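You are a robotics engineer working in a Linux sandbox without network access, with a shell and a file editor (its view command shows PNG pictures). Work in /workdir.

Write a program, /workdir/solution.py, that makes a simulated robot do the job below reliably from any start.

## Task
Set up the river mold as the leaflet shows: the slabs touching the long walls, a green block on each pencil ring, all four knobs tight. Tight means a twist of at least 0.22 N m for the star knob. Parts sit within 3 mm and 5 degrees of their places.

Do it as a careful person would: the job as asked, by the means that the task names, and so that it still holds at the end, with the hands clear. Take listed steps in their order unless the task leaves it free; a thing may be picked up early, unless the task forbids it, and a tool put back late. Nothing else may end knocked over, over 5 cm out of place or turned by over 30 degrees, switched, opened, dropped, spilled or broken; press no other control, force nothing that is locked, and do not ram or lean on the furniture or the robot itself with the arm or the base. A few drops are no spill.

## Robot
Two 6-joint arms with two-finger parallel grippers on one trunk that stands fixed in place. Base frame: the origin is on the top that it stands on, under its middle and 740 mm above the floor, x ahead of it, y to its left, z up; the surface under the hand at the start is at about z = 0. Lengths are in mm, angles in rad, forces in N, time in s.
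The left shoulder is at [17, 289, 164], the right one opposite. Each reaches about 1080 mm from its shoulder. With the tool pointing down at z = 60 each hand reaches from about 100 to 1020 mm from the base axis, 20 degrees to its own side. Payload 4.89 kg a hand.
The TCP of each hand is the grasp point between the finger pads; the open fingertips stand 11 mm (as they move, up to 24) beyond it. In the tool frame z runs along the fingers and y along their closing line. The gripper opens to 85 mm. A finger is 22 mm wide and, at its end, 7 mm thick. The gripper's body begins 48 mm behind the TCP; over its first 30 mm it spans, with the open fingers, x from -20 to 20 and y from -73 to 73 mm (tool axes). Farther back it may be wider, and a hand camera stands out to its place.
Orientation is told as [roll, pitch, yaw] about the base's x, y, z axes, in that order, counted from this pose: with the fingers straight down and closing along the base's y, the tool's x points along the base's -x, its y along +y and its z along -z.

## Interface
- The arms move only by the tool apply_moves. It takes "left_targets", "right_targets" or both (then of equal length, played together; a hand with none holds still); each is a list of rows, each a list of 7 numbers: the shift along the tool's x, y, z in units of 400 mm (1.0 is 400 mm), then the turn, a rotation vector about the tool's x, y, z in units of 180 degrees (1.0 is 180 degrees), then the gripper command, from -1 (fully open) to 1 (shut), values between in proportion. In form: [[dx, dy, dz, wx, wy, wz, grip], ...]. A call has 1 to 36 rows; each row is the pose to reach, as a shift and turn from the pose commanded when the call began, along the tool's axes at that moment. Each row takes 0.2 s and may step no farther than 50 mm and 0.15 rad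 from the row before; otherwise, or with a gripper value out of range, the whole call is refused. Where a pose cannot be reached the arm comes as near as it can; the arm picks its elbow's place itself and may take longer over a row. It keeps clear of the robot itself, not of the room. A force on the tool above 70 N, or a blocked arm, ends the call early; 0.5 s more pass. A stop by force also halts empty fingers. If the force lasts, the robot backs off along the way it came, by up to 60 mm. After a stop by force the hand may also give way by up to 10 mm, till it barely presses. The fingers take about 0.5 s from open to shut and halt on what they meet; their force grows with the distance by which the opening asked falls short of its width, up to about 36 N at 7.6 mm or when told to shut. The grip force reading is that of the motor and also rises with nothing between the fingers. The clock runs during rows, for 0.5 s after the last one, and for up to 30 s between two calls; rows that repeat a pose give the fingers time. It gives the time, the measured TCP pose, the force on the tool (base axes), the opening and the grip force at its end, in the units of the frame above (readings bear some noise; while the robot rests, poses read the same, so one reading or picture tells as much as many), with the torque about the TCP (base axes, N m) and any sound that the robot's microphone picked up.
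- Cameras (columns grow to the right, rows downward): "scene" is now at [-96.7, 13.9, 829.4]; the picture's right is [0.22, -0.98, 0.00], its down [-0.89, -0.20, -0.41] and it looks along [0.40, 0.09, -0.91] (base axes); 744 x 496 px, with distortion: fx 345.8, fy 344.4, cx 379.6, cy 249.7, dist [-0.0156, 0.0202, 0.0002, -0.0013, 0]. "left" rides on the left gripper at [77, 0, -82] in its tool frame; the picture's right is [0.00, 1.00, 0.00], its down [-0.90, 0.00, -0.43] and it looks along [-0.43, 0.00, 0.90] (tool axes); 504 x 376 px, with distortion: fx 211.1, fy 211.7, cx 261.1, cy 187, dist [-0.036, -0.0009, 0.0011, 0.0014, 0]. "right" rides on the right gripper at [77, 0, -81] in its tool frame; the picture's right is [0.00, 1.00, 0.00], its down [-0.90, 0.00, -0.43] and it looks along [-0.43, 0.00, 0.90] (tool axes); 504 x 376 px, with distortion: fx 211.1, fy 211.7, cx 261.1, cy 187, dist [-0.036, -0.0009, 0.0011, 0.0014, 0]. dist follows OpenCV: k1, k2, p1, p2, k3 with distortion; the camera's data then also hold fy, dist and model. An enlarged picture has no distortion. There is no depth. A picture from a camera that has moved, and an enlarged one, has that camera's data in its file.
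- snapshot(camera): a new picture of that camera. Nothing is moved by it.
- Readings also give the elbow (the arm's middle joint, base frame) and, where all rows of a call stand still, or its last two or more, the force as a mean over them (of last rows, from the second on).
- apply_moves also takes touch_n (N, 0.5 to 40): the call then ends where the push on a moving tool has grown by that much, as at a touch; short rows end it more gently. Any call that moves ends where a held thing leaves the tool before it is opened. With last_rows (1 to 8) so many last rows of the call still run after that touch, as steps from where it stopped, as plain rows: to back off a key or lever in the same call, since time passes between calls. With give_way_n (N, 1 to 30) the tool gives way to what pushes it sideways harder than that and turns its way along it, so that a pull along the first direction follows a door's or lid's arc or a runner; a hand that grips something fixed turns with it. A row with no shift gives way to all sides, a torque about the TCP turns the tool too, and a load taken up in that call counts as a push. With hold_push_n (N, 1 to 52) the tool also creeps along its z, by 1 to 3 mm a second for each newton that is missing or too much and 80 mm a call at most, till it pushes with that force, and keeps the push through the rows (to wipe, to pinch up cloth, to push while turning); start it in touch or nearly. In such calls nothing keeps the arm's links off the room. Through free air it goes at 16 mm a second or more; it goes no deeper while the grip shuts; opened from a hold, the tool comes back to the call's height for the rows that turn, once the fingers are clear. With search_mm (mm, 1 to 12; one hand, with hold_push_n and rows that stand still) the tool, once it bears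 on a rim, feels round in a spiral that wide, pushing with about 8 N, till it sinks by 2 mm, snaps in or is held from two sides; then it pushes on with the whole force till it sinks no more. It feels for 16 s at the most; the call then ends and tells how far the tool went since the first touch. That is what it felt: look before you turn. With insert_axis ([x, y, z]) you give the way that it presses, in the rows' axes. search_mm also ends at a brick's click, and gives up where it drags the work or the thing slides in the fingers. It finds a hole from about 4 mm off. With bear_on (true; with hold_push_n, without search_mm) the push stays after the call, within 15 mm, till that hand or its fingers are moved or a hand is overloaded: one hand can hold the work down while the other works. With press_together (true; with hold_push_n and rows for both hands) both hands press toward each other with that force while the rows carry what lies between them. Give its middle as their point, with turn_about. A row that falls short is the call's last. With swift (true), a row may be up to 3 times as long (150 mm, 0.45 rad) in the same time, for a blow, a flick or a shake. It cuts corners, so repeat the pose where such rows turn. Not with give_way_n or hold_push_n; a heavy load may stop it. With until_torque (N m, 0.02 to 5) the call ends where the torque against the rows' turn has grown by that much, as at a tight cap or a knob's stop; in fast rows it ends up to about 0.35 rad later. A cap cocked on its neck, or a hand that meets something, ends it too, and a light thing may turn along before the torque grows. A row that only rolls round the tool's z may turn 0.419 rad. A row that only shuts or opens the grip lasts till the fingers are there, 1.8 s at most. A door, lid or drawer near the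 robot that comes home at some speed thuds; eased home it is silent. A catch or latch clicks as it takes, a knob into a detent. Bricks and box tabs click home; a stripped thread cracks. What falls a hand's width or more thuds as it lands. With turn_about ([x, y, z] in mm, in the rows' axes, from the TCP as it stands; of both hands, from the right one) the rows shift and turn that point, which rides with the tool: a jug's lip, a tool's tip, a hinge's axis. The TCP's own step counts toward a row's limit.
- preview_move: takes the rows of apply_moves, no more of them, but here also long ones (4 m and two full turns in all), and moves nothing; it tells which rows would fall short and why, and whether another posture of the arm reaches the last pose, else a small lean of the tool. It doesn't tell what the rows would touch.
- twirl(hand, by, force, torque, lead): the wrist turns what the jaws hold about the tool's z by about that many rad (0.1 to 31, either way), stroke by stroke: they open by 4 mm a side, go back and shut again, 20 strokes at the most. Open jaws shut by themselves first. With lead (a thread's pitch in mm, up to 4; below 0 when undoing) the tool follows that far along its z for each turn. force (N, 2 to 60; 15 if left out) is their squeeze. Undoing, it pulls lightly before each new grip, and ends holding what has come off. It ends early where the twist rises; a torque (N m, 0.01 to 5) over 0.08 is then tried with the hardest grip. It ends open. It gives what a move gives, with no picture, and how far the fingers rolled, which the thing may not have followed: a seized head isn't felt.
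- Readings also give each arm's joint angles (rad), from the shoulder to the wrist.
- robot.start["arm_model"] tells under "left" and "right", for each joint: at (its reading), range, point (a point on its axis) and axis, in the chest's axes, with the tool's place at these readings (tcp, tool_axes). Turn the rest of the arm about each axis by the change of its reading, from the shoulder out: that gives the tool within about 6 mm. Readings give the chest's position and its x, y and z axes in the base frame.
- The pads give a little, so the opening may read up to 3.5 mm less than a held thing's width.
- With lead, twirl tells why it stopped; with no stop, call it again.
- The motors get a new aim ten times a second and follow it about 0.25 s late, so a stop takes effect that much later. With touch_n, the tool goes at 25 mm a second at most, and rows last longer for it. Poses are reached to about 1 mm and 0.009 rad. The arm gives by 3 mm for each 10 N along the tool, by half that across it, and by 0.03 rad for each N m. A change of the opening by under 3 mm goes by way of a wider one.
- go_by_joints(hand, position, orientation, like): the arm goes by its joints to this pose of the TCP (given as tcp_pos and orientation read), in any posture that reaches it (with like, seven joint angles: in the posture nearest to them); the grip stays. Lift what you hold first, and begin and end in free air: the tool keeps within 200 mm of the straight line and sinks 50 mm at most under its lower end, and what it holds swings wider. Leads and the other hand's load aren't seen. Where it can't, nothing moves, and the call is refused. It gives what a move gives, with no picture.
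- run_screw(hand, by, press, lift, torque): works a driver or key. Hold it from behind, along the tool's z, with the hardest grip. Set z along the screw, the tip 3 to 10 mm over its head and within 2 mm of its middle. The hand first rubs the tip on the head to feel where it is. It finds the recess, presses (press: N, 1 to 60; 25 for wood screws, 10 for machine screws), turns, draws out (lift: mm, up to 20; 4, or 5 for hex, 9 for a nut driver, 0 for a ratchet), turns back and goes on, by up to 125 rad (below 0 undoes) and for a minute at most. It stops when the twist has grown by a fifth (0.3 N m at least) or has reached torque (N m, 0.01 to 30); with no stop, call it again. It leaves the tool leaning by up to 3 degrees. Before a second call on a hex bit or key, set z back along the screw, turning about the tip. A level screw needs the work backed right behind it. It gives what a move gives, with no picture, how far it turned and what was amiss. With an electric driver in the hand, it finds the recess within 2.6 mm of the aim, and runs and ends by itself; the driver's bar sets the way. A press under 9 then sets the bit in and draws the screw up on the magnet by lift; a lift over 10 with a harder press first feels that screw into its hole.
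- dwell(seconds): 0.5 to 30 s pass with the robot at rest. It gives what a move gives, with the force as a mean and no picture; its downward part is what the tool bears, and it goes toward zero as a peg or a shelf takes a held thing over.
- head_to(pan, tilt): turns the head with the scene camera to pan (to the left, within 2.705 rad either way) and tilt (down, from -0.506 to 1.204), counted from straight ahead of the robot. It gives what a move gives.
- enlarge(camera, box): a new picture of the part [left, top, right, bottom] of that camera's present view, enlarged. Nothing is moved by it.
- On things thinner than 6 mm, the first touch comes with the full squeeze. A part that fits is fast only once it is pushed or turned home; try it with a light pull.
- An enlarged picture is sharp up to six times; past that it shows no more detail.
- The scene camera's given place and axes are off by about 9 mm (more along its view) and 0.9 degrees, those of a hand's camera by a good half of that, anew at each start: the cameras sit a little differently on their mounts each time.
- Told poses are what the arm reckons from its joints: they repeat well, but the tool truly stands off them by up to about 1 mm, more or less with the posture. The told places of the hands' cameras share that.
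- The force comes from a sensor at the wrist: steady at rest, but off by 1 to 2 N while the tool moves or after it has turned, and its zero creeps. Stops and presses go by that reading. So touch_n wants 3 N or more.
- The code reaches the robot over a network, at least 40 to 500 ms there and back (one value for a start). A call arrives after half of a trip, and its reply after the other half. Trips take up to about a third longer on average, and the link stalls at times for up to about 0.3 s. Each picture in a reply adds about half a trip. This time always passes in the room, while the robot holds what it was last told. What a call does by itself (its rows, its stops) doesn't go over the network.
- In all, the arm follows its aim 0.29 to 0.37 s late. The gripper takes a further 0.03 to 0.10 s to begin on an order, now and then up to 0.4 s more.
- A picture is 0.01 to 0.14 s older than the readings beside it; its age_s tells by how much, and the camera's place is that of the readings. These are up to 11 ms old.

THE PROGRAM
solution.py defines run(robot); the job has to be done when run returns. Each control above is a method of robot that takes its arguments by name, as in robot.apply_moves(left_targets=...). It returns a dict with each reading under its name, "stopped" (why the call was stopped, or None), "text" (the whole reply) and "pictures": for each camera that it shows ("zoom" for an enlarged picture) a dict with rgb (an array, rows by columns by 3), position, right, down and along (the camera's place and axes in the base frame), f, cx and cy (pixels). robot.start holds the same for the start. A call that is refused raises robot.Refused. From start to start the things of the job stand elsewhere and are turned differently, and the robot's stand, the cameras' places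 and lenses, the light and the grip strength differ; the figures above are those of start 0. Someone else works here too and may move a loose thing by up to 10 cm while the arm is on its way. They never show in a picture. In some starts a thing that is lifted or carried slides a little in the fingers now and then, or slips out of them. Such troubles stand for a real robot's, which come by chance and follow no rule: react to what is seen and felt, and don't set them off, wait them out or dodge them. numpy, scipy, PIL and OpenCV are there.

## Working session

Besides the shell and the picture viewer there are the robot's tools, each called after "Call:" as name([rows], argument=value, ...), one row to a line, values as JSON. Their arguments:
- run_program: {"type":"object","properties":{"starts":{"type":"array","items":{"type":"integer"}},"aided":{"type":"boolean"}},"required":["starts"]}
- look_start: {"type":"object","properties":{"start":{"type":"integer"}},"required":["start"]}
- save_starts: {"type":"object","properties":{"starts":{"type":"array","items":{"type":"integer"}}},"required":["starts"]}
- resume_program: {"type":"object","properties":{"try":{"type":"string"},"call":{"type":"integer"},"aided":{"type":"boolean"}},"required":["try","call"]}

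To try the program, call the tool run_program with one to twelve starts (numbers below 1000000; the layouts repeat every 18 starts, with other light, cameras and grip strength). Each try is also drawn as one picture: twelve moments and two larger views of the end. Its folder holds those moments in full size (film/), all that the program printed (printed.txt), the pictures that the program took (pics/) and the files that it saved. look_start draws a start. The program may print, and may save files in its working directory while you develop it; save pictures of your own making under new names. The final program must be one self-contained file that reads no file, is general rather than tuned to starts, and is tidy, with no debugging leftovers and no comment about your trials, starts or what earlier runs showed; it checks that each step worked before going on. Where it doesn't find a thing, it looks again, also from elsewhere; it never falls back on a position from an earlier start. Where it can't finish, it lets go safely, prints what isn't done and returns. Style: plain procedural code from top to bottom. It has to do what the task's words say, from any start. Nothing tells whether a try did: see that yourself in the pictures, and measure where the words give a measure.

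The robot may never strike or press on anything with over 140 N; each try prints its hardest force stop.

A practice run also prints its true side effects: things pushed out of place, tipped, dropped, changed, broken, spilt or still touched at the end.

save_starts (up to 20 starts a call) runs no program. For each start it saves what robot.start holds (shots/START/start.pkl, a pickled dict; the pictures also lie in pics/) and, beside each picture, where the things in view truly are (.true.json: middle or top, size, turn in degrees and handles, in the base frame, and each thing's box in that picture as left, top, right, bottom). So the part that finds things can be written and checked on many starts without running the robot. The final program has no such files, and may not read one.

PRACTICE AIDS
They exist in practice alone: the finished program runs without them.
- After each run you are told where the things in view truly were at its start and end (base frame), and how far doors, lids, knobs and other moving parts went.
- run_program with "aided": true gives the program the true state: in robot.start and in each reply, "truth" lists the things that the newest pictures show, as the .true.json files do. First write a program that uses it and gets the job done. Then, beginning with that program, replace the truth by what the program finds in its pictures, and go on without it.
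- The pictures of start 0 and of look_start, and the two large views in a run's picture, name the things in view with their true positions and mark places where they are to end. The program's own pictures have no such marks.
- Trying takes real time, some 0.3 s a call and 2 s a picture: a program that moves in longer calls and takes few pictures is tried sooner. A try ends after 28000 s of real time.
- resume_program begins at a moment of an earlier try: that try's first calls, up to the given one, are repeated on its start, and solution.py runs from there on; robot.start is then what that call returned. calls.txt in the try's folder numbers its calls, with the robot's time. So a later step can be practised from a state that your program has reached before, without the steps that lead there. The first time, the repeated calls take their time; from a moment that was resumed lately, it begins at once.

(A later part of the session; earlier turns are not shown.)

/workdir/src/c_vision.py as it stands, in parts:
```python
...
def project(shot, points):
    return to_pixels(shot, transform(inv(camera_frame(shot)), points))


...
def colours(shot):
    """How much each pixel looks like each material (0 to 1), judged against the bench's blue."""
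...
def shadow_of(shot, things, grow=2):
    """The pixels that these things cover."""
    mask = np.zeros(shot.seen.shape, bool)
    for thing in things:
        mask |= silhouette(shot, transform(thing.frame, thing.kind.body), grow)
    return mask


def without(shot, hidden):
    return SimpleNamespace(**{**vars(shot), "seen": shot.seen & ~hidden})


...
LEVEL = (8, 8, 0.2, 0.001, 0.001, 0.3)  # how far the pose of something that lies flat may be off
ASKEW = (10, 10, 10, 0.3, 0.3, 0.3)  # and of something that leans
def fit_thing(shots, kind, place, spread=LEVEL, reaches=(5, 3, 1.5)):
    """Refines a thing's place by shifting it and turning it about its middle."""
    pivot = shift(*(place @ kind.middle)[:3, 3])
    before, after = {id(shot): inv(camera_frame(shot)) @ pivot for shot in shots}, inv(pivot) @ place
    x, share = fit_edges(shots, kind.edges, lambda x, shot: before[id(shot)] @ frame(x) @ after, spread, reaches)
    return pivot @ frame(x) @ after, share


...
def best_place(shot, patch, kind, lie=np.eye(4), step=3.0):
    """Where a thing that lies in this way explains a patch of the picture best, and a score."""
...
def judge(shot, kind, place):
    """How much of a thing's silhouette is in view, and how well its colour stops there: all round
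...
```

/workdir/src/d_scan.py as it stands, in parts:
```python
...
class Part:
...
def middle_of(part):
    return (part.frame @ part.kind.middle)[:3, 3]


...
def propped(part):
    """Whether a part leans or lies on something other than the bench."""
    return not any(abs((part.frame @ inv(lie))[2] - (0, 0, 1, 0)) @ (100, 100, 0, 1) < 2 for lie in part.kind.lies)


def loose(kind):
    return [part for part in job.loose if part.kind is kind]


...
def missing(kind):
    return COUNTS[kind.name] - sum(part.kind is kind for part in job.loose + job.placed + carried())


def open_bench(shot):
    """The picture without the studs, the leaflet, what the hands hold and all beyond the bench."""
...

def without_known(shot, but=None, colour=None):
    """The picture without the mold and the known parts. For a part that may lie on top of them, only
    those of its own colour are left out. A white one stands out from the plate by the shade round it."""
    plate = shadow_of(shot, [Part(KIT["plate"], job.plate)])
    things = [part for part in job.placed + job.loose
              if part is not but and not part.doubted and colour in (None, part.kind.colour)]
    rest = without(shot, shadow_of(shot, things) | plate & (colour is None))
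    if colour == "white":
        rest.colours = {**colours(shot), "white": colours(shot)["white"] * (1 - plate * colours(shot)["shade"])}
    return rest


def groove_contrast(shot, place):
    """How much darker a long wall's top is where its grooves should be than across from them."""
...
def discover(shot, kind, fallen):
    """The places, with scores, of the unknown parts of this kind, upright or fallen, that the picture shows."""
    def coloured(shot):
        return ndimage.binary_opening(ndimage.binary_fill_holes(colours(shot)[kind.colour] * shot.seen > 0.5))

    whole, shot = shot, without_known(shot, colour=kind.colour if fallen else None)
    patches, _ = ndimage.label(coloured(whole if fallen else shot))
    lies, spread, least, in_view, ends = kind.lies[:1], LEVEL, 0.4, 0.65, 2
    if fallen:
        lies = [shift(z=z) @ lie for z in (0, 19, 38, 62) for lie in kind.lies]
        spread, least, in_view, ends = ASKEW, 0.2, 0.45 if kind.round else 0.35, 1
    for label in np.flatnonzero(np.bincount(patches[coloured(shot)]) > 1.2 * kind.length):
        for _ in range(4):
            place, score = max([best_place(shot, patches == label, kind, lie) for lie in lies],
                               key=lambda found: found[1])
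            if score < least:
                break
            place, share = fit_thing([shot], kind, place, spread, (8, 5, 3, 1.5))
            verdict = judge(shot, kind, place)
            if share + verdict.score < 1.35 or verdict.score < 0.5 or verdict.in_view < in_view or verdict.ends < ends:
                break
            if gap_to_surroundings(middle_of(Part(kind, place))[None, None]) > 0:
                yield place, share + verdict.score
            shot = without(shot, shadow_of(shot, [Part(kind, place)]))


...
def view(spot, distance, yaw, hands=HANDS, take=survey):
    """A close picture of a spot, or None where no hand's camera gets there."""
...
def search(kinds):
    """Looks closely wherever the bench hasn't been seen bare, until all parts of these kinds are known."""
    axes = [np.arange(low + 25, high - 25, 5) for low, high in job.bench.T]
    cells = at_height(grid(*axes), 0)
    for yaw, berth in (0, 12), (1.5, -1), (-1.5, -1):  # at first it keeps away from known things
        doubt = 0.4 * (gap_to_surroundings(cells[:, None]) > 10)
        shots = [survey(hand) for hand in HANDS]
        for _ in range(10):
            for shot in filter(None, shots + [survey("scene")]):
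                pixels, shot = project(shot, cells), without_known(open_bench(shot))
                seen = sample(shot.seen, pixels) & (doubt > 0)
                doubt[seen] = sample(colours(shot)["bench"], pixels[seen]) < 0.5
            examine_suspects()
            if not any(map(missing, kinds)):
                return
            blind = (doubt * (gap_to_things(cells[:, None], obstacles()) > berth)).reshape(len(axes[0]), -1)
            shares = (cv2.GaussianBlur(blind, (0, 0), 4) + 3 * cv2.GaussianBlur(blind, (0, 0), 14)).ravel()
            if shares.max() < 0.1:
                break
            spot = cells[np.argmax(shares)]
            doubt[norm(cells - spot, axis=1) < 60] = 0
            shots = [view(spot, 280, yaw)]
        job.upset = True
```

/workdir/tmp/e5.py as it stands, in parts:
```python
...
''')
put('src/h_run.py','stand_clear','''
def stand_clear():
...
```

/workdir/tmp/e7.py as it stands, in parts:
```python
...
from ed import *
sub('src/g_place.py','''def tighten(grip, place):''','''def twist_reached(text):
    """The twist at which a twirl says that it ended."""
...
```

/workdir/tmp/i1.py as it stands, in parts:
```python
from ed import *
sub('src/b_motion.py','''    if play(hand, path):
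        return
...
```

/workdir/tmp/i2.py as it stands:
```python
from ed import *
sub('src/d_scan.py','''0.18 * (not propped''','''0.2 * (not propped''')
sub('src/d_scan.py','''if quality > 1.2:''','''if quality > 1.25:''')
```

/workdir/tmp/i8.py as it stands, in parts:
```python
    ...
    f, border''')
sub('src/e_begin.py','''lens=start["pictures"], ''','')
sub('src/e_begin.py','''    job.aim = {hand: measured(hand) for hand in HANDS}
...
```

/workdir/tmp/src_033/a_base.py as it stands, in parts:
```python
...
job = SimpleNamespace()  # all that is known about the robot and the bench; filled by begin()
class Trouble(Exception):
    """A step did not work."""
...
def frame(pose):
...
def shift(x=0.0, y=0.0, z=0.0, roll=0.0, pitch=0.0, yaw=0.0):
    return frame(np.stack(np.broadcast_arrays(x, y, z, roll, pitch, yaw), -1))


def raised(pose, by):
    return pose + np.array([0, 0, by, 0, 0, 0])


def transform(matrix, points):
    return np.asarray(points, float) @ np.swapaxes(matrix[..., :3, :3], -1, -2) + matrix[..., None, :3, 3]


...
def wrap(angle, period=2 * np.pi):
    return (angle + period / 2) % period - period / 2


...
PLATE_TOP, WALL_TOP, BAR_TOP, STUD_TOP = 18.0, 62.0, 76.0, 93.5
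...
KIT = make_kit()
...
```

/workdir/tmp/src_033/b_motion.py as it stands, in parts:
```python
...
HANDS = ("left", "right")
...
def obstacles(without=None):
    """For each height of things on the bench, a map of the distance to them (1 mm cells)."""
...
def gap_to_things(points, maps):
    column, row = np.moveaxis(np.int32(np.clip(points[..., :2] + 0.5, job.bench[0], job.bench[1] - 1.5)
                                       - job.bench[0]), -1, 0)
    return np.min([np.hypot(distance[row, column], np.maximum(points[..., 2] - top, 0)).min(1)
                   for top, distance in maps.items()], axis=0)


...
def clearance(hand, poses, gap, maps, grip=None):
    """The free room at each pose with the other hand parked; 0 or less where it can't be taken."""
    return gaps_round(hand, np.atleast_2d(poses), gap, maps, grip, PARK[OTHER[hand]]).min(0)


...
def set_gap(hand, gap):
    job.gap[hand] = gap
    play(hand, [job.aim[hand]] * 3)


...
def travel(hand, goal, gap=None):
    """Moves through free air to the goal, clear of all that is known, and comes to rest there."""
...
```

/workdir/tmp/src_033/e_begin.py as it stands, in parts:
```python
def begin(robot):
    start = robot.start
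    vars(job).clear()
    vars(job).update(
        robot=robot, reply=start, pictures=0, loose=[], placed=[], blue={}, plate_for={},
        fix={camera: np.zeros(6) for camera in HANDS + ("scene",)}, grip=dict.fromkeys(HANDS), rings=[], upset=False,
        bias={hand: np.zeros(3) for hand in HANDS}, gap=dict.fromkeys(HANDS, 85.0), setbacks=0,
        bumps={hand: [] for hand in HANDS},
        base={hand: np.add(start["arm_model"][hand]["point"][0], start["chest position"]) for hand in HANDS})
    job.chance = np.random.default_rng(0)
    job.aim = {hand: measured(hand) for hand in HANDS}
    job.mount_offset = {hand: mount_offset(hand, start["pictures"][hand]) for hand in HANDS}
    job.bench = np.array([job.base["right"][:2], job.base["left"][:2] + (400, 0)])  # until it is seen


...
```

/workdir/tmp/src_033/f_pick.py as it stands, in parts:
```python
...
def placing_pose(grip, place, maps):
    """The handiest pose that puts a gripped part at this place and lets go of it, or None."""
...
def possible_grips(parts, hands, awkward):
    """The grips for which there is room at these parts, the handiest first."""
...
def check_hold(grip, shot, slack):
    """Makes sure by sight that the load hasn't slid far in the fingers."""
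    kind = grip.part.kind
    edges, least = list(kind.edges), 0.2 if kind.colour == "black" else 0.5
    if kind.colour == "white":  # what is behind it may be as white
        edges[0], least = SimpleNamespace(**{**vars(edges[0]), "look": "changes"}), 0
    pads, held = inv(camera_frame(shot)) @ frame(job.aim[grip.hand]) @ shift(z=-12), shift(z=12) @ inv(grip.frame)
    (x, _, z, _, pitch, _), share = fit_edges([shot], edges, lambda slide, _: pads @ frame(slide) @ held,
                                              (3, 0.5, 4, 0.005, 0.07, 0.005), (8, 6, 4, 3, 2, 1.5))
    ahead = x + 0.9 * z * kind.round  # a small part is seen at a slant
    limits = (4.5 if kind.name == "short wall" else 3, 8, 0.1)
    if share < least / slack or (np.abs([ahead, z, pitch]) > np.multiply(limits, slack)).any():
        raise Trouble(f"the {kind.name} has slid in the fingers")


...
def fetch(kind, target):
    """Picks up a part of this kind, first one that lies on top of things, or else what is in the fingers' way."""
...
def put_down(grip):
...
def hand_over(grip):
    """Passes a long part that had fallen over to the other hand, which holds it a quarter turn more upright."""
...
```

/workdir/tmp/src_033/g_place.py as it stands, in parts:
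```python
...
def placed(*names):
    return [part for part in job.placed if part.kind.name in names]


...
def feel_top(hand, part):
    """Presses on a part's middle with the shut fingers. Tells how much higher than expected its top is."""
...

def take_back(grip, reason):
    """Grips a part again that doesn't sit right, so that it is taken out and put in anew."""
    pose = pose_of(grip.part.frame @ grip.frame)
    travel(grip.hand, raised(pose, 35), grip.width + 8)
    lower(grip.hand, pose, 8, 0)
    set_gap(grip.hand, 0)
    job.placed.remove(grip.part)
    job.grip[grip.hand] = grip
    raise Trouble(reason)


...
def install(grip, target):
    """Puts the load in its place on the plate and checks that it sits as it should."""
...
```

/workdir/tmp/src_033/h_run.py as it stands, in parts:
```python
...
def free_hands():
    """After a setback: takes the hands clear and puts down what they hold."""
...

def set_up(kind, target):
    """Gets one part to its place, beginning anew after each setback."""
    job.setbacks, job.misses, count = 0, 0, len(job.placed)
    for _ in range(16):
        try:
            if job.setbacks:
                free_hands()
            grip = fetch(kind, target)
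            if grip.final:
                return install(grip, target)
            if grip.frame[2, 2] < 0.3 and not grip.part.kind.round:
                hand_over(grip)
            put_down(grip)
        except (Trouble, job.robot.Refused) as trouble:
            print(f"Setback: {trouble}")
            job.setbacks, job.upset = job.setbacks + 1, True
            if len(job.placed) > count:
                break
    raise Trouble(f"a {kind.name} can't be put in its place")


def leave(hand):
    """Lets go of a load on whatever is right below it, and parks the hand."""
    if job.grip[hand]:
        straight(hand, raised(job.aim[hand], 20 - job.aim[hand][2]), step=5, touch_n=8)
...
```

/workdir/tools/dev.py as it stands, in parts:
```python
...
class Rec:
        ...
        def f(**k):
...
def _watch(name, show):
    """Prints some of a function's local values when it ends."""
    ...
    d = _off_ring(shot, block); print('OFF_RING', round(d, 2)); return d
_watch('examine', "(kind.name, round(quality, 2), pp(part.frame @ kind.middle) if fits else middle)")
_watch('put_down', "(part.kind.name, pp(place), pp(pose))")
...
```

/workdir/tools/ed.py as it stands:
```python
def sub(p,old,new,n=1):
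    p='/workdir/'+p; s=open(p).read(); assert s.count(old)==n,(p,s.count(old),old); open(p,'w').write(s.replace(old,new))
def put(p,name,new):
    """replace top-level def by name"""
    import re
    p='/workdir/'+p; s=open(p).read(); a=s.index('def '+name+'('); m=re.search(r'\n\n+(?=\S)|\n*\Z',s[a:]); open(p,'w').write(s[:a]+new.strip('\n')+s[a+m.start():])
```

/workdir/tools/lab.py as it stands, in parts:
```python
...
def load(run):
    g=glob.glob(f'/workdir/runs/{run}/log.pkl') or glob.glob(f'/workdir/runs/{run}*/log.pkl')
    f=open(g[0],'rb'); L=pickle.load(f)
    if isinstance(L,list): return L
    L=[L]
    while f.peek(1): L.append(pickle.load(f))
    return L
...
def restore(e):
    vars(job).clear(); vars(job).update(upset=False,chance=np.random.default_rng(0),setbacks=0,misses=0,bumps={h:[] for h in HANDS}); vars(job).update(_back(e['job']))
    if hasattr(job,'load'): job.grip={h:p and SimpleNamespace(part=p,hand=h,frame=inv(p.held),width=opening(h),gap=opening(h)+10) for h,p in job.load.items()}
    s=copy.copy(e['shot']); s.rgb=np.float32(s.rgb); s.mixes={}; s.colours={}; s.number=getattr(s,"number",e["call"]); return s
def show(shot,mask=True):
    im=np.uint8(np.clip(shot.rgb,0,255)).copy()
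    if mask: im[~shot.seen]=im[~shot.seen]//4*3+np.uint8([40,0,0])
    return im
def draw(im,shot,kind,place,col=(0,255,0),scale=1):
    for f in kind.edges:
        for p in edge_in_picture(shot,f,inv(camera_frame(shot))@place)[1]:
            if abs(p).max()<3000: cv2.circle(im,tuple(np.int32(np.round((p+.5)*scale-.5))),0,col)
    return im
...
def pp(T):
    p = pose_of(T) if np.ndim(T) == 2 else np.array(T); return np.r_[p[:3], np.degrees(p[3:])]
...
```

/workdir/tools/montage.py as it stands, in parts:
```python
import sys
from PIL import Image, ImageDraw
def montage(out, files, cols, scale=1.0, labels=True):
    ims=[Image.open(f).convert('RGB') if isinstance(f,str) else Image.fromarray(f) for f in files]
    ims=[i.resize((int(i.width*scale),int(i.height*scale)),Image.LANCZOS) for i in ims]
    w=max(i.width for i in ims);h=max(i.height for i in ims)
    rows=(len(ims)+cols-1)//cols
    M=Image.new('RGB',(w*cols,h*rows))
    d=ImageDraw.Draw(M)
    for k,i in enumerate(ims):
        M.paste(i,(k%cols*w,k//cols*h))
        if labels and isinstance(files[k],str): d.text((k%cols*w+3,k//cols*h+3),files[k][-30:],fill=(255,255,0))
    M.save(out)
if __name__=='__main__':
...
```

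View /workdir/tmp/m1.png

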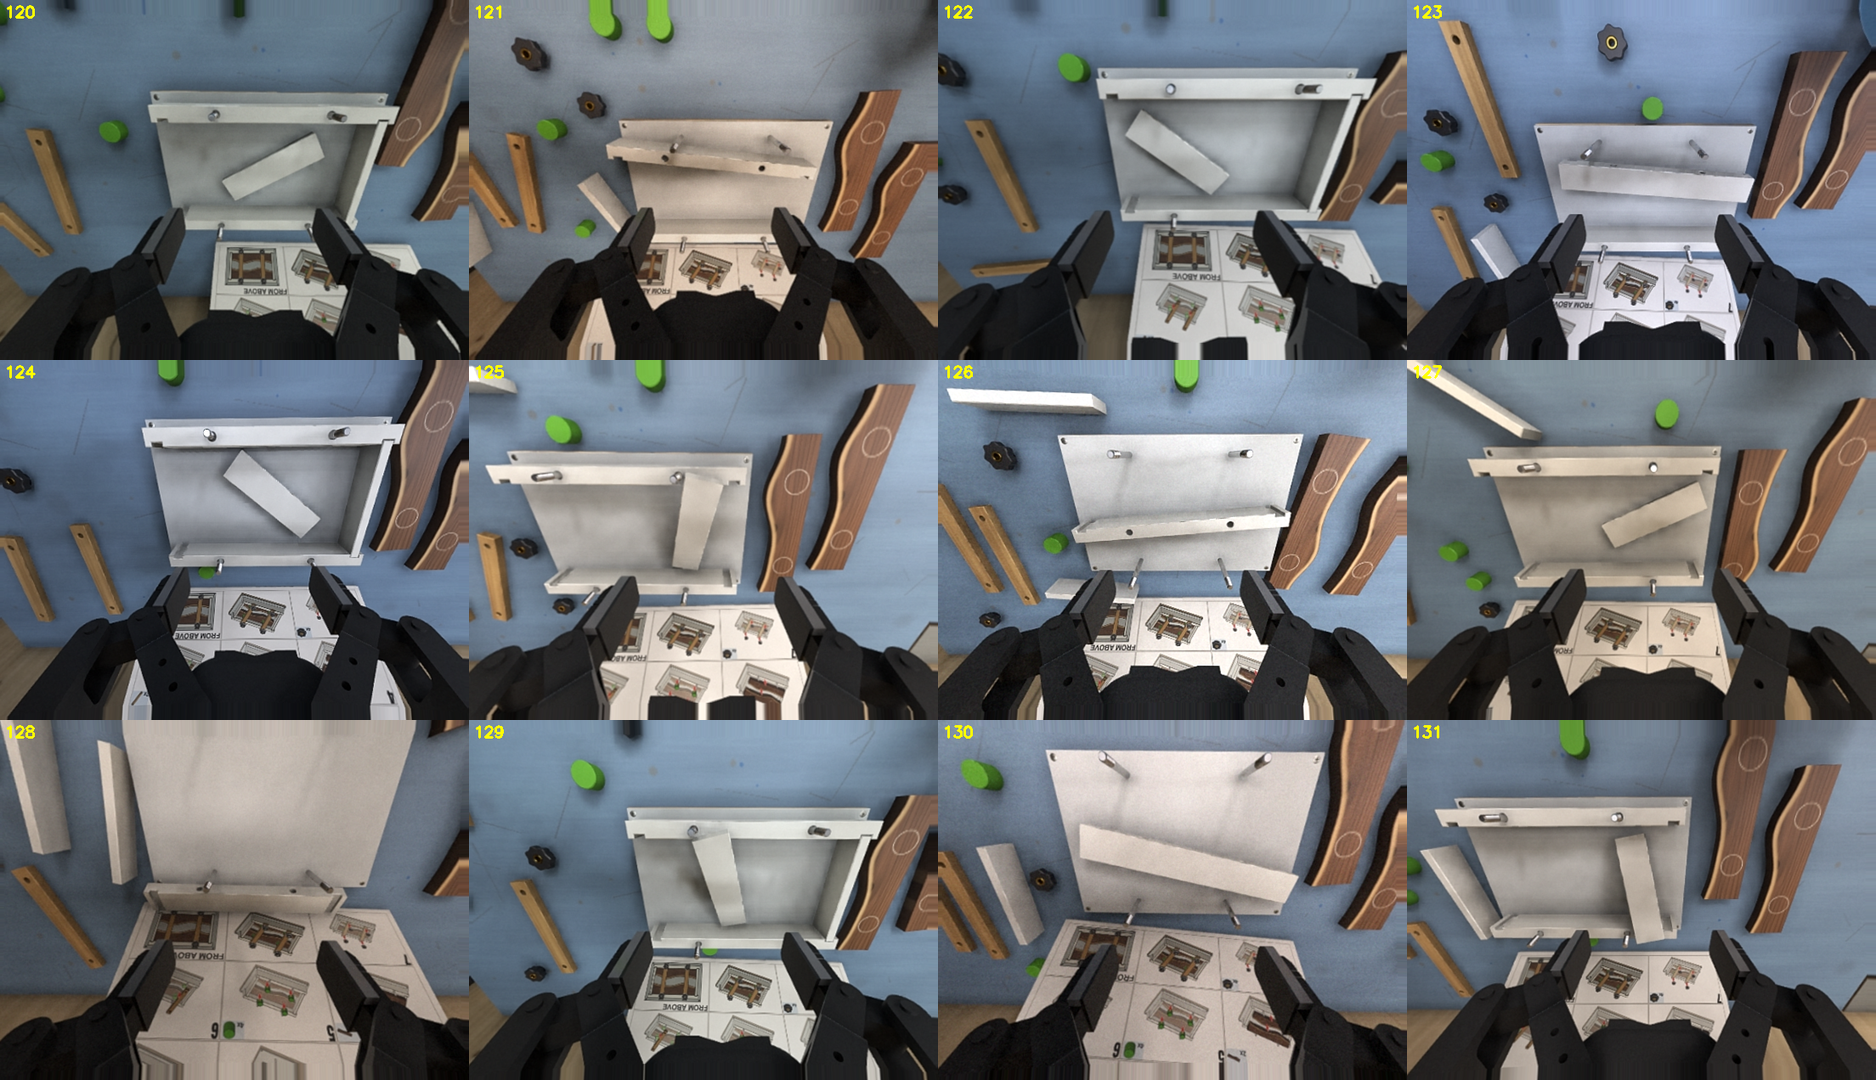

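```bash
cd /workdir && J=/tmp/bash_jobs.1000/e795809ede81; pkill -INT -f tmp/a2.py; sleep 2; cat $J/stdout; tail -20 $J/stderr
```

```text
120 0 short wall [array([371., 102.,  23., 104.,   1., 119.])] 13.5
120 1 short wall [array([370., 102.,  22.,  75.,  -0., -60.])] 15.5
120 2 short wall [array([369., 100.,  22., -89.,   2., 120.])] 12.9
   examined [369.3 100.4  27.4 -72.9   0.4 119.6] 4.3
   truth [([369.0, 100.0, 24.0], -147.0), ([369.0, 227.0, 40.0], -90.0)]
121 0 long wall [] 16.7
121 1 long wall [array([310.,  72.,  40.,   1.,  -0.,  83.])] 26.3
121 2 long wall [array([312.,  71.,  40.,  -4.,   0.,  83.])] 37.2
   examined [310.4  71.7  40.5   0.6   0.2  83.5] 7.8
   truth [([453.0, 90.0, 40.0], -90.0), ([311.0, 71.0, 40.0], 84.0)]
122 0 short wall [array([ 373.,  -21.,   21.,   82.,    4., -126.])] 22.3
122 1 short wall [array([ 371.,  -19.,   19.,   86.,    4., -128.])] 32.5
122 2 short wall [array([ 373.,  -20.,   24., -101.,    1., -127.])] 22.0
   examined [ 372.2  -20.    27.7   75.7    0.6 -127. ] 4.3
   truth [([369.0, 176.0, 40.0], -89.0), ([371.0, -21.0, 24.0], -37.0)]
123 0 long wall [array([345., 108.,  28.,  92.,   0.,  85.])] 24.9
123 1 long wall [array([346., 107.,  26.,  88.,  -1.,  85.])] 25.4
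123 2 long wall [] 14.6
   examined [346.  107.4  27.1 -94.4   0.1  85. ] 7.9
   truth [([453.0, 90.0, 40.0], -90.0), ([345.0, 108.0, 28.0], 85.0)]
124 0 short wall [array([ 363.,  104.,   23.,  -89.,    1., -129.])] 16.0
124 1 short wall [array([ 362.,  105.,   25.,  106.,    0., -129.])] 15.8
124 2 short wall [array([ 363.,  103.,   23.,   89.,   -1., -129.])] 14.4
   examined [ 363.1  103.4   23.6   89.1    0.2 -128.8] 4.0
   truth [([363.0, 103.0, 24.0], -126.0), ([369.0, 227.0, 40.0], 90.0)]
125 0 short wall [] 11.2
125 1 short wall [] 7.1
125 2 short wall [array([ 351.,  238.,   53.,   92.,    5., -179.])] 18.4
   examined False 3.6
   truth [([358.0, 173.0, 48.0], 0.0), ([186.0, -124.0, 22.0], -1.0)]
126 0 long wall [] 17.5
126 1 long wall [array([377.,  89.,  41.,  -6.,   1.,  94.])] 30.5
126 2 long wall [array([377.,  74.,  30.,  -3.,  -1.,  95.])] 27.8
   examined [375.7  88.7  40.   -2.    0.1  94.5] 8.2
   truth [([376.0, 89.0, 40.0], -85.0), ([365.0, 621.0, 22.0], -160.0)]
127 0 short wall [] 9.4
127 1 short wall [] 7.8
127 2 short wall [array([357., 160.,  21., -92.,   2., 115.])] 15.6
   examined [358.  160.9  23.7  88.1  -0.4 -65.4] 3.8
   truth [([356.0, 161.0, 24.0], -10.0), ([202.0, -66.0, 22.0], -33.0)]
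128 0 long wall [] 17.0
128 1 long wall [] 16.6
128 2 long wall [] 15.3
   truth [([425.0, 615.0, 22.0], 172.0), ([497.0, 67.0, 20.0], -91.0)]
129 0 short wall [] 8.6
129 1 short wall [] 8.4
129 2 short wall [] 8.0
   truth [([368.0, 227.0, 40.0], -90.0), ([362.0, 59.0, 47.0], 0.0)]
130 0 long wall [] 13.1
    before=list(job.loose); t=time.time(); scan(s)
                                           ~~~~^^^
  File "/workdir/solution.py", line 965, in scan
    for place, _ in sorted(discover(shot, kind, fallen), key=lambda found: -found[1]):
                    ~~~~~~^^^^^^^^^^^^^^^^^^^^^^^^^^^^^^^^^^^^^^^^^^^^^^^^^^^^^^^^^^^
  File "/workdir/solution.py", line 944, in discover
    place, score = max([best_place(shot, patches == label, kind, lie) for lie in lies],
                        ~~~~~~~~~~^^^^^^^^^^^^^^^^^^^^^^^^^^^^^^^^^^^
  File "/workdir/solution.py", line 749, in best_place
    best, scores = search_outline(shot, colours(shot)[kind.colour], kind.edges[0], places, cells, 1.2 * step)
                   ~~~~~~~~~~~~~~^^^^^^^^^^^^^^^^^^^^^^^^^^^^^^^^^^^^^^^^^^^^^^^^^^^^^^^^^^^^^^^^^^^^^^^^^^^^
  File "/workdir/solution.py", line 729, in search_outline
    points, _, normals, scale = edge_in_picture(shot, feature, in_camera)
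                                ~~~~~~~~~~~~~~~^^^^^^^^^^^^^^^^^^^^^^^^^^
  File "/workdir/solution.py", line 643, in edge_in_picture
    shown = np.flatnonzero(facing[:, 0] != facing[:, 1])
    def _flatnonzero_dispatcher(a):
    
KeyboardInterrupt
```

```bash
cd /workdir && cat > tmp/e1.py <<'E'
from ed import *
sub('src/d_scan.py','''def loose(kind):''','''def mold_plate():
    return Part(KIT["plate"], job.plate)


def loose(kind):''')
sub('src/d_scan.py','[Part(KIT["plate"], job.plate)]','[mold_plate()]')
sub('src/b_motion.py','[Part(KIT["plate"], job.plate)]','[mold_plate()]')
sub('src/d_scan.py','''    patches, _ = ndimage.label(coloured(whole if fallen else shot))
''','''    if kind.colour == "white":
        shot = without(shot, shadow_of(shot, [mold_plate()]))
    patches, _ = ndimage.label(coloured(whole if fallen else shot))
''')
put('src/d_scan.py','examine','''
def from_three_sides(thing):
    yaw = wrap(np.arctan2(thing.frame[1, 0], thing.frame[0, 0]), np.pi)
    shots = [view(middle_of(thing), 160 + thing.kind.length / 3, yaw + turn, take=look) for turn in (-1.57, 0, 1.57)]
    return [open_bench(shot) for shot in shots if shot]


def locate(shots, kind, thing, lies):
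    """Takes note of a part about the place of a thing if the pictures agree on how it lies."""
    shots, fits, maps = [without_known(shot, colour=kind.colour) for shot in shots], [], obstacles()
    for shot, lie in product(shots, lies):
        guess, score = best_place(shot, shadow_of(shot, [thing], 5), kind, lie)
        pivot = shift(*(guess @ kind.middle)[:3, 3])
        turns = np.arange(4 if kind.round else 1) * np.pi / 2 if score > 0.25 else []
        for turn, spread in product(turns, (LEVEL, ASKEW)):
            place = pivot @ shift(yaw=turn) @ inv(pivot) @ guess
            place, share = fit_thing(shots, kind, place, spread, (12, 8, 5, 3, 1.5))
            body = transform(place, kind.body)
            afloat = max(0, min(body[:, 2].min(), *gap_to_things(body[None], maps)) - 2)
            flat = not all(propped(Part(kind, shift(z=-floor) @ place)) for floor in (0, PLATE_TOP))
            score = np.mean([judge(other, kind, place).score for other in shots])
            fits.append((share + score + 0.2 * flat - 0.03 * afloat, place))
    quality, place = max(fits, key=lambda fit: fit[0], default=(0, None))
    if quality > 1.25:
        job.loose.append(Part(kind, place))


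def examine(part):
    """Finds how a part lies that may have fallen over; forgets it if it isn't there."""
    kind, shots = part.kind, from_three_sides(part)
    part.suspect = False
    if shots or not possible_grips([part], HANDS, True):
        job.loose.remove(part)
        lifts = middle_of(part)[2] - (kind.lies @ kind.middle)[:, 2, 3]
        locate(shots, kind, part, [*kind.lies, *(shift(z=lifts) @ kind.lies)[lifts > 8]])


def search_mold(kind):
    """Looks for a part that rests on the plate, on the walls or on both."""
    rests = shift(z=[PLATE_TOP, WALL_TOP, 42], pitch=[0, 0, 0.3])
    locate(from_three_sides(mold_plate()), kind, mold_plate(), [rest @ lie for rest in rests for lie in kind.lies[:2]])
''')
sub('tools/dev.py','''_watch('examine', "(kind.name, round(quality, 2), pp(part.frame @ kind.middle) if fits else middle)")''','''_watch('locate', "(kind.name, thing.kind.name == 'plate', round(quality * 100), pp(place @ kind.middle) if fits else middle_of(thing))")''')
E
PYTHONPATH=tools python3 tmp/e1.py && sed -i 's/EXAMINE/EXAMINE\\|LOCATE/' ev; cat ev; grep -n "examine\|open_bench" src/*.py; ./build.sh && cat > tmp/a2.py <<'E'
from lab import *
import re as _re
D=pickle.load(open('/workdir/tmp/onmold.pkl','rb')); ims=[]
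sel=[int(a) for a in sys.argv[2:]] or list(D)
FITS=[]
def mymax(*a,**k):
    if 'default' in k: FITS[:]=a[0]
    return max(*a,**k)
S.max=mymax
for n in sel:
    L=D[n]
    shots=[open_bench(restore(L[i])) for i in range(3)]
    kind=[k for k in (KIT['long wall'],KIT['short wall']) if missing(k)][0]
    S.from_three_sides=lambda t: shots
    before=list(job.loose); t=time.time(); search_mold(kind)
    new=[p for p in job.loose if p not in before]
    print(n,kind.name,round(time.time()-t,1),'truth',[(t['centre'],t['yaw']) for t in L[3]['truth'] if t['name']==kind.name and 290<t['centre'][0] and abs(t['centre'][1]-80)<120 and abs(t['centre'][0]-453)>3])
    for q,p in sorted(FITS,key=lambda f:-f[0])[:3]: print('    ',round(q,2),pp(p@kind.middle).round(),flush=True)
    for s in shots:
        im=show(s,False)
        if FITS: draw(im,s,kind,max(FITS,key=lambda f:f[0])[1],(255,0,0))
        ims+=[im[20:330,80:480]]
montage(f'/workdir/tmp/m{sys.argv[1]}.png',ims,6,.75)
E
(timeout 400 ./py tmp/a2.py 1 120 121 122 123 124 125 > tmp/o1.txt 2>&1 &  timeout 400 ./py tmp/a2.py 2 126 127 128 129 130 131 > tmp/o2.txt 2>&1; wait); cat tmp/o1.txt tmp/o2.txt
```

```text
#!/bin/sh
# ./ev RUN : short list of events
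./pr $1 "^(PICK|Setback|EXAMINE\|LOCATE|PUT_DOWN|TIP|INSERT|Stopped|Trace${2:+|$2})|leant" 400 | sed -E 's/ grooves.*//; s/ \[np.float.*//; s/([0-9])\.[0-9]*( |\])/\1\2/g; s/ -0 / 0 /g; s/^(PUT_DOWN [a-z ]*\[[^]]*\]).*/\1/; s/\[ /[/g; s/ \]/]/g' | uniq -c | sed 's/^ *1 //' | cut -c1-150
src/d_scan.py:41:def open_bench(shot):
src/d_scan.py:131:    shot = open_bench(shot)
src/d_scan.py:190:    return [open_bench(shot) for shot in shots if shot]
src/d_scan.py:213:def examine(part):
src/d_scan.py:229:def examine_suspects():
src/d_scan.py:231:        examine(part)
src/d_scan.py:243:                pixels, shot = project(shot, cells), without_known(open_bench(shot))
src/d_scan.py:246:            examine_suspects()
src/f_pick.py:190:    examine_suspects()
120 short wall 13.6 truth [([369.0, 100.0, 24.0], -147.0)]
     1.78 [369. 100.  28.  73.  -0. -60.]
     1.77 [369. 100.  28. 107.   0. 120.]
     1.76 [369. 100.  28.  73.  -0. -60.]
121 long wall 20.0 truth [([311.0, 71.0, 40.0], 84.0)]
     1.5 [311.  72.  40.  -0.   0.  83.]
     1.5 [311.  72.  40.  -0.   0.  83.]
     1.5 [311.  72.  40.  -0.   0.  83.]
122 short wall 14.6 truth [([369.0, 176.0, 40.0], -89.0), ([371.0, -21.0, 24.0], -37.0)]
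     2.03 [372. -20.  24.  90.  -0.  53.]
     2.03 [ 372.  -20.   24.   90.    0. -127.]
     2.03 [ 372.  -20.   24.   90.    0. -127.]
123 long wall 19.5 truth [([345.0, 108.0, 28.0], 85.0)]
     1.63 [346. 107.  28.  90.  -0. -95.]
     1.63 [346. 107.  28.  90.   0.  85.]
     1.63 [346. 107.  28.  90.   0.  85.]
124 short wall 13.5 truth [([363.0, 103.0, 24.0], -126.0)]
     1.9 [ 363.  103.   24.   90.    0. -129.]
     1.9 [ 363.  103.   24.   90.    0. -129.]
     1.9 [ 363.  103.   24.   90.    0. -129.]
125 short wall 14.0 truth [([358.0, 173.0, 48.0], 0.0)]
     0.85 [338. 234.  10.  99.   0.   0.]
     0.82 [265.  50.  40.   0.  -0.  90.]
     0.72 [342. 178.  54.  94. -17. 166.]
126 long wall 22.8 truth [([376.0, 89.0, 40.0], -85.0)]
     1.41 [376.  89.  40.  -2.   0.  94.]
     1.41 [376.  89.  40.  -2.   0.  94.]
     1.41 [376.  89.  40.  -2.   0.  94.]
127 short wall 13.9 truth [([356.0, 161.0, 24.0], -10.0)]
     1.6 [358. 161.  24.  90.   0. 115.]
     1.6 [358. 161.  24.  90.   0. 115.]
     1.48 [358. 161.  24.  94.   0. 114.]
128 long wall 26.2 truth [([497.0, 67.0, 20.0], -91.0)]
     1.26 [495.  67.  28.  81.   0.  89.]
     1.25 [494.  65.  28.  90.  -0.  88.]
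     0.65 [483.  60.  40.   0.   0.  89.]
129 short wall 13.8 truth [([362.0, 59.0, 47.0], 0.0)]
     1.8 [362.  60.  48.  90.  17.  15.]
     1.2 [351.  58.  51.  92.  17.  15.]
     0.86 [383. -51.  22. 115.  -0.   0.]
130 long wall 21.1 truth [([392.0, 102.0, 28.0], -102.0)]
     1.33 [393. 102.  28.  90.   0.  77.]
     1.33 [393. 102.  28.  90.   0.  77.]
     1.33 [393. 102.  28.  90.   0.  77.]
131 short wall 13.8 truth [([384.0, 182.0, 49.0], 0.0)]
     1.63 [ 384.  183.   49.   97.   18. -169.]
     1.62 [ 384.  183.   49.   96.   18. -169.]
     1.61 [ 384.  183.   48.   90.   17. -169.]
```

```bash
cd /workdir && sed -i 's/EXAMINE\\|LOCATE/EXAMINE|LOCATE/' ev && cat > tmp/a3.py <<'E'
from lab import *
D=pickle.load(open('/workdir/tmp/onmold.pkl','rb')); ims=[]
kind=KIT['short wall']
for n,p in ((120,(369,100,24,90,0,120)),(125,(358,173,48,90,17,-9)),):
    shots=[without_known(open_bench(restore(D[n][i])),colour='white') for i in range(3)]
    place=frame(np.r_[p[:3],np.radians(p[3:])])@inv(kind.middle)
    for sp in (LEVEL,ASKEW):
        q,share=fit_thing(shots,kind,place,sp,(12,8,5,3,1.5)); print(n,pp(q@kind.middle),share,[vars(judge(s,kind,q)) for s in shots])
    q,share=fit_thing(shots,kind,place,LEVEL,(8,5,3,1.5))
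    for s in shots:
        c=np.int32(project(s,[p[:3]])[0]); cut=lambda im:cv2.getRectSubPix(im,(190,190),(float(c[0]),float(c[1])))
        ims+=[cut(draw(show(s,False),s,kind,q,(255,0,0))),cut(np.uint8(np.dstack([colours(s)['white']*255]*3)*(0.5+0.5*s.seen[...,None])))]
montage('/workdir/tmp/m1.png',ims,6,1.6)
E
./py tmp/a3.py
```

```text
120 [368.7  100.21  23.89  90.     0.   119.81] 0.6930232558139535 [{'in_view': 0.9954545454545455, 'ends': 2, 'score': 0.5753424657534246, 'lenient': 0.5753424657534246}, {'in_view': 1.0, 'ends': 2, 'score': 0.9409090909090909, 'lenient': 0.9409090909090909}, {'in_view': 1.0, 'ends': 2, 'score': 1.0, 'lenient': 1.0}]
120 [369.36 100.29  27.54 107.19   0.31 119.66] 0.95 [{'in_view': 1.0, 'ends': 2, 'score': 0.8421052631578947, 'lenient': 0.9863636363636363}, {'in_view': 1.0, 'ends': 2, 'score': 0.8421052631578947, 'lenient': 0.8947368421052632}, {'in_view': 1.0, 'ends': 2, 'score': 0.7894736842105263, 'lenient': 0.9473684210526315}]
125 [362.38 173.15  48.02  90.    17.   -13.8 ] 0.8542914171656687 [{'in_view': 0.7772727272727272, 'ends': 1, 'score': 1.0, 'lenient': 1.0}, {'in_view': 0.75, 'ends': 1, 'score': 0.375, 'lenient': 0.5}, {'in_view': 0.740909090909091, 'ends': 0, 'score': 1.0, 'lenient': 0.5}]
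125 [358.68 174.09  49.06  86.06  16.6  -13.66] 0.8603238866396761 [{'in_view': 0.759090909090909, 'ends': 0, 'score': 1.0, 'lenient': 0.5}, {'in_view': 0.7454545454545455, 'ends': 1, 'score': 0.8048780487804879, 'lenient': 0.8048780487804879}, {'in_view': 0.7272727272727273, 'ends': 1, 'score': 1.0, 'lenient': 1.0}]
```

View /workdir/tmp/m1.png

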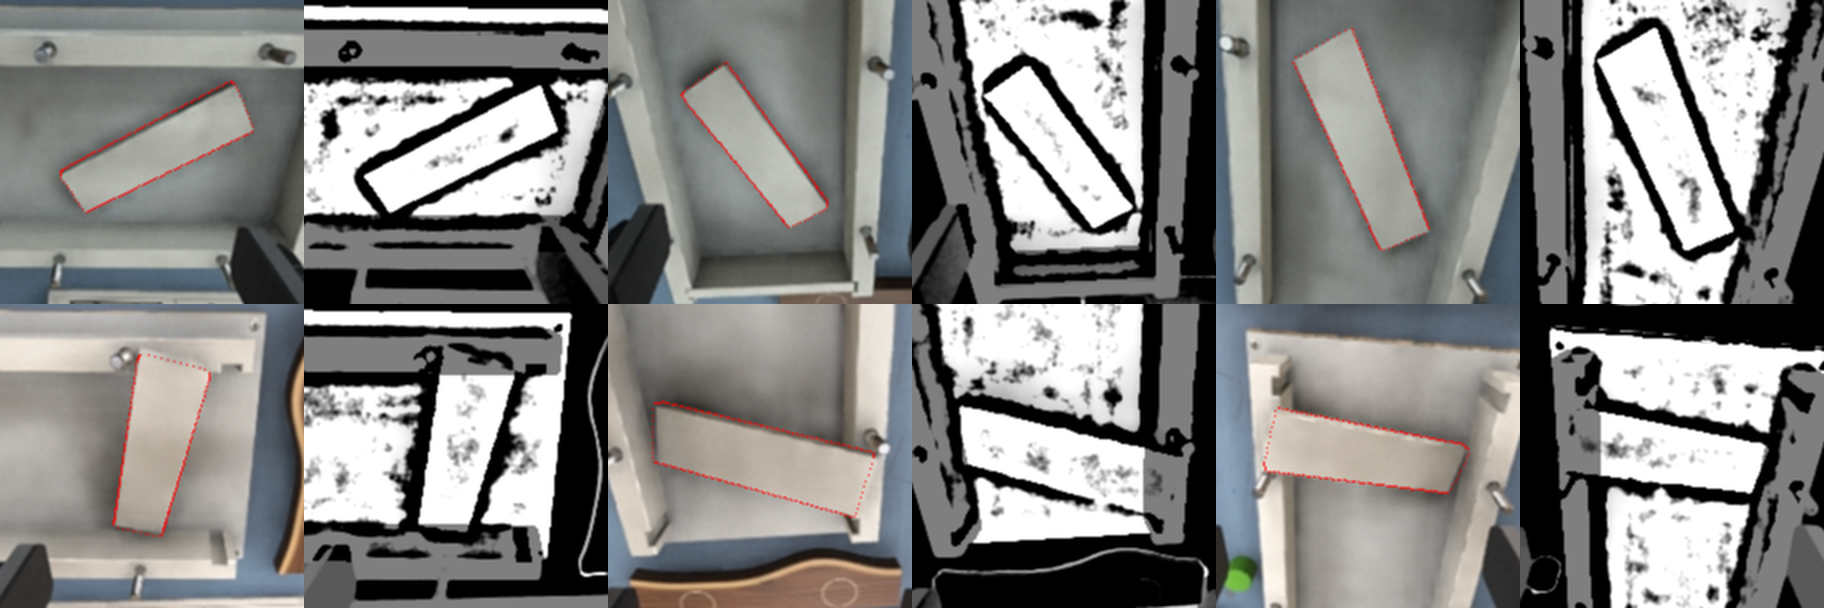

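```bash
cd /workdir && cat > tmp/e1.py <<'E'
from ed import *
put('src/d_scan.py','without_known','''
def without_known(shot, but=None, colour=None):
    """The picture without the mold and the known parts. For a part that may lie on top of them, only
    those of its own colour are left out. A white one stands out from the plate by the shade round it."""
    plate = shadow_of(shot, [mold_plate()])
    things = [part for part in job.placed + job.loose
              if part is not but and not part.doubted and colour in (None, part.kind.colour)]
    rest = without(shot, shadow_of(shot, things) | plate & (colour is None))
    if colour == "white":
        rest.seen &= ~plate | ndimage.binary_erosion(plate, iterations=7)
        rest.colours = {**colours(shot), "white": colours(shot)["white"] * (1 - plate * colours(shot)["shade"])}
    return rest
''')
sub('src/d_scan.py','''            flat = not all(propped(Part(kind, shift(z=-floor) @ place)) for floor in (0, PLATE_TOP))
''','''            on_bench, on_plate = (not propped(Part(kind, shift(z=-floor) @ place)) for floor in (0, PLATE_TOP))
''')
sub('src/d_scan.py','0.2 * flat -','0.2 * on_bench + 0.35 * on_plate -')
sub('src/d_scan.py','''            shots = [view(spot, 280, yaw)]
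        job.upset = True
''','''            shots = [view(spot, 280, yaw)]
        for kind in kinds:
            if missing(kind) and kind.colour == "white":
                search_mold(kind)
        job.upset = True
    job.vain_searches += any(map(missing, kinds))
''')
sub('src/e_begin.py','''        bumps={hand: [] for hand in HANDS},
''','''        bumps={hand: [] for hand in HANDS}, vain_searches=0,
''')
sub('src/g_place.py','''def take_back(''','''def fell_into_place(part):
    """Whether a wall or a bar that has slipped out of the fingers is seen and felt right in its place."""
    shots = [without_known(shot, colour=part.kind.colour) for shot in from_three_sides(part)]
    return (shots and fit_thing(shots, part.kind, part.frame, (1, 1, 1, 0.005, 0.005, 0.005))[1] > 0.45
            and abs(feel_top(shots[-1].camera, part)) < 2.5)


def take_back(''')
put('src/h_run.py','set_up','''
def set_up(kind, target):
    """Gets one part to its place, beginning anew after each setback."""
    job.setbacks = job.misses = job.vain_searches = 0
    count, wanted = len(job.placed), Part(kind, job.plate @ target)
    for _ in range(16):
        try:
            if job.setbacks:
                free_hands()
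                if missing(kind) and kind.period == np.pi and fell_into_place(wanted):
                    return job.placed.append(wanted)
            grip = fetch(kind, target)
            if grip.final:
                return install(grip, target)
            if grip.frame[2, 2] < 0.3 and not grip.part.kind.round:
                hand_over(grip)
            put_down(grip)
        except (Trouble, job.robot.Refused) as trouble:
            print(f"Setback: {trouble}")
            job.setbacks, job.upset = job.setbacks + 1, True
            if len(job.placed) > count or job.vain_searches > 2 and not loose(kind):
                break
    raise Trouble(f"a {kind.name} can't be put in its place")
''')
E
PYTHONPATH=tools python3 tmp/e1.py && ./build.sh && (timeout 400 ./py tmp/a2.py 1 120 121 122 123 124 125 > tmp/o1.txt 2>&1 &  timeout 400 ./py tmp/a2.py 2 126 127 128 129 130 131 > tmp/o2.txt 2>&1; wait); cat tmp/o1.txt tmp/o2.txt | grep -A1 truth | grep -v '^--'
```

```text
120 short wall 13.4 truth [([369.0, 100.0, 24.0], -147.0)]
     1.88 [369. 100.  24.  90.   0. 120.]
121 long wall 19.8 truth [([311.0, 71.0, 40.0], 84.0)]
     1.63 [311.  72.  40.  -0.   0.  83.]
122 short wall 14.9 truth [([369.0, 176.0, 40.0], -89.0), ([371.0, -21.0, 24.0], -37.0)]
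     2.18 [372. -20.  24.  90.  -0.  53.]
123 long wall 18.8 truth [([345.0, 108.0, 28.0], 85.0)]
     1.81 [346. 107.  28.  90.   0.  85.]
124 short wall 14.3 truth [([363.0, 103.0, 24.0], -126.0)]
     2.05 [ 363.  103.   24.   90.    0. -129.]
125 short wall 14.3 truth [([358.0, 173.0, 48.0], 0.0)]
     1.79 [359. 174.  49.  86.  17. -14.]
126 long wall 21.7 truth [([376.0, 89.0, 40.0], -85.0)]
     1.62 [375.  89.  40.  -0.   0.  95.]
127 short wall 14.4 truth [([356.0, 161.0, 24.0], -10.0)]
     1.78 [358. 161.  24.  90.  -0. -65.]
128 long wall 26.3 truth [([497.0, 67.0, 20.0], -91.0)]
     0.57 [487.  66.  28.  90.   0.  89.]
129 short wall 14.2 truth [([362.0, 59.0, 47.0], 0.0)]
     1.82 [361.  60.  48.  93.  17.  15.]
130 long wall 20.4 truth [([392.0, 102.0, 28.0], -102.0)]
     1.49 [393. 102.  28.  90.   0.  77.]
131 short wall 14.4 truth [([384.0, 182.0, 49.0], 0.0)]
     1.76 [ 384.  185.   52.  110.   18. -169.]
```

```bash
cd /workdir && cat > tmp/e1.py <<'E'
from ed import *
sub('src/d_scan.py','''            body = transform(place, kind.body)
            afloat = max(0, min(body[:, 2].min(), *gap_to_things(body[None], maps)) - 2)
            on_bench, on_plate = (not propped(Part(kind, shift(z=-floor) @ place)) for floor in (0, PLATE_TOP))
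''','')
sub('src/d_scan.py','0.2 * on_bench + 0.35 * on_plate - 0.03 * afloat','repose(kind, place, maps)')
sub('src/d_scan.py','''def locate(''','''def repose(kind, place, maps):
    """How likely a part is to rest like this: flat rather than on an edge, and not in the air."""
    body = transform(place, kind.body)
    afloat = max(0, min(body[:, 2].min(), *gap_to_things(body[None], maps)) - 2)
    on_bench, on_plate = (not propped(Part(kind, shift(z=-floor) @ place)) for floor in (0, PLATE_TOP))
    on_edge = 0 if kind.round else abs(place[2, 1:3]).min()
    return 0.2 * on_bench + 0.3 * on_plate - 0.3 * on_edge - 0.03 * afloat


def locate(''')
E
PYTHONPATH=tools python3 tmp/e1.py && ./build.sh && ./py tmp/a2.py 1 131 120 && cat > tools/x9.py <<'E'


# recovery test: lets go of a wall over the mold
_insert = insert
class Done(BaseException): pass
DROPPED = []
def insert(grip, place):
    dice = np.random.default_rng(int(abs(job.fix['left'][0]) * 1e4))
    if DROPPED or len(job.placed) < dice.choice([0, 1, 2, 2, 2, 2, 3, 3]):
        return _insert(grip, place)
    DROPPED.append(1)
    hand, kind = grip.hand, grip.part.kind
    pose = raised(placing_pose(grip, place, obstacles()), kind.depth + 28); far = dice.choice([0, 0.1, 0.4, 1, 1])
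    for _ in range(50):
        inward = (job.plate - place)[:2, 3]
        goal = pose + far * np.r_[inward * dice.uniform(0.05, 0.8) + dice.uniform(-30, 30, 2), dice.uniform(0, 25), 0, 0, dice.uniform(-0.7, 0.7) * (1 if kind.length < 200 else 0.3)]
        if clearance(hand, goal, grip.width, obstacles(), grip)[0] > 3: break
    travel(hand, goal)
    set_gap(hand, grip.width + 8); print('TIP', kind.name, far, pp(goal)); set_gap(hand, 0)
    raise Trouble('let go on purpose')
_set_up = set_up
def set_up(kind, target):
    if kind.name == 'slab': raise Done()
    if len(job.placed) == int(abs(job.fix['left'][1]) * 1e4) % 4:
        keep = list(job.loose); print('TIP empty', fell_into_place(Part(kind, job.plate @ target))); search_mold(kind); job.loose[:] = keep
    _set_up(kind, target)
_search = search
def search(kinds):
    if job.vain_searches: raise Done()
    _search(kinds)
_fit_thing = fit_thing
def fit_thing(shots, kind, place, spread=LEVEL, *a, **k):
    r = _fit_thing(shots, kind, place, spread, *a, **k)
    if spread[0] == 1: print('TIP share', round(100 * r[1]))
    return r
E
./build.sh tools/x9.py tools/dev.py && python3 -c "import solution"
```

```text
131 short wall 13.3 truth [([384.0, 182.0, 49.0], 0.0)]
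     1.66 [ 384.  185.   52.  110.   18. -169.]
     1.63 [ 383.  184.   52.  111.   18. -169.]
     1.61 [ 384.  183.   48.   90.   17. -169.]
120 short wall 12.5 truth [([369.0, 100.0, 24.0], -147.0)]
     1.83 [369. 100.  24.  90.   0. 120.]
     1.83 [369. 100.  24.  90.  -0. -60.]
     1.83 [369. 100.  24.  90.  -0. -60.]
```

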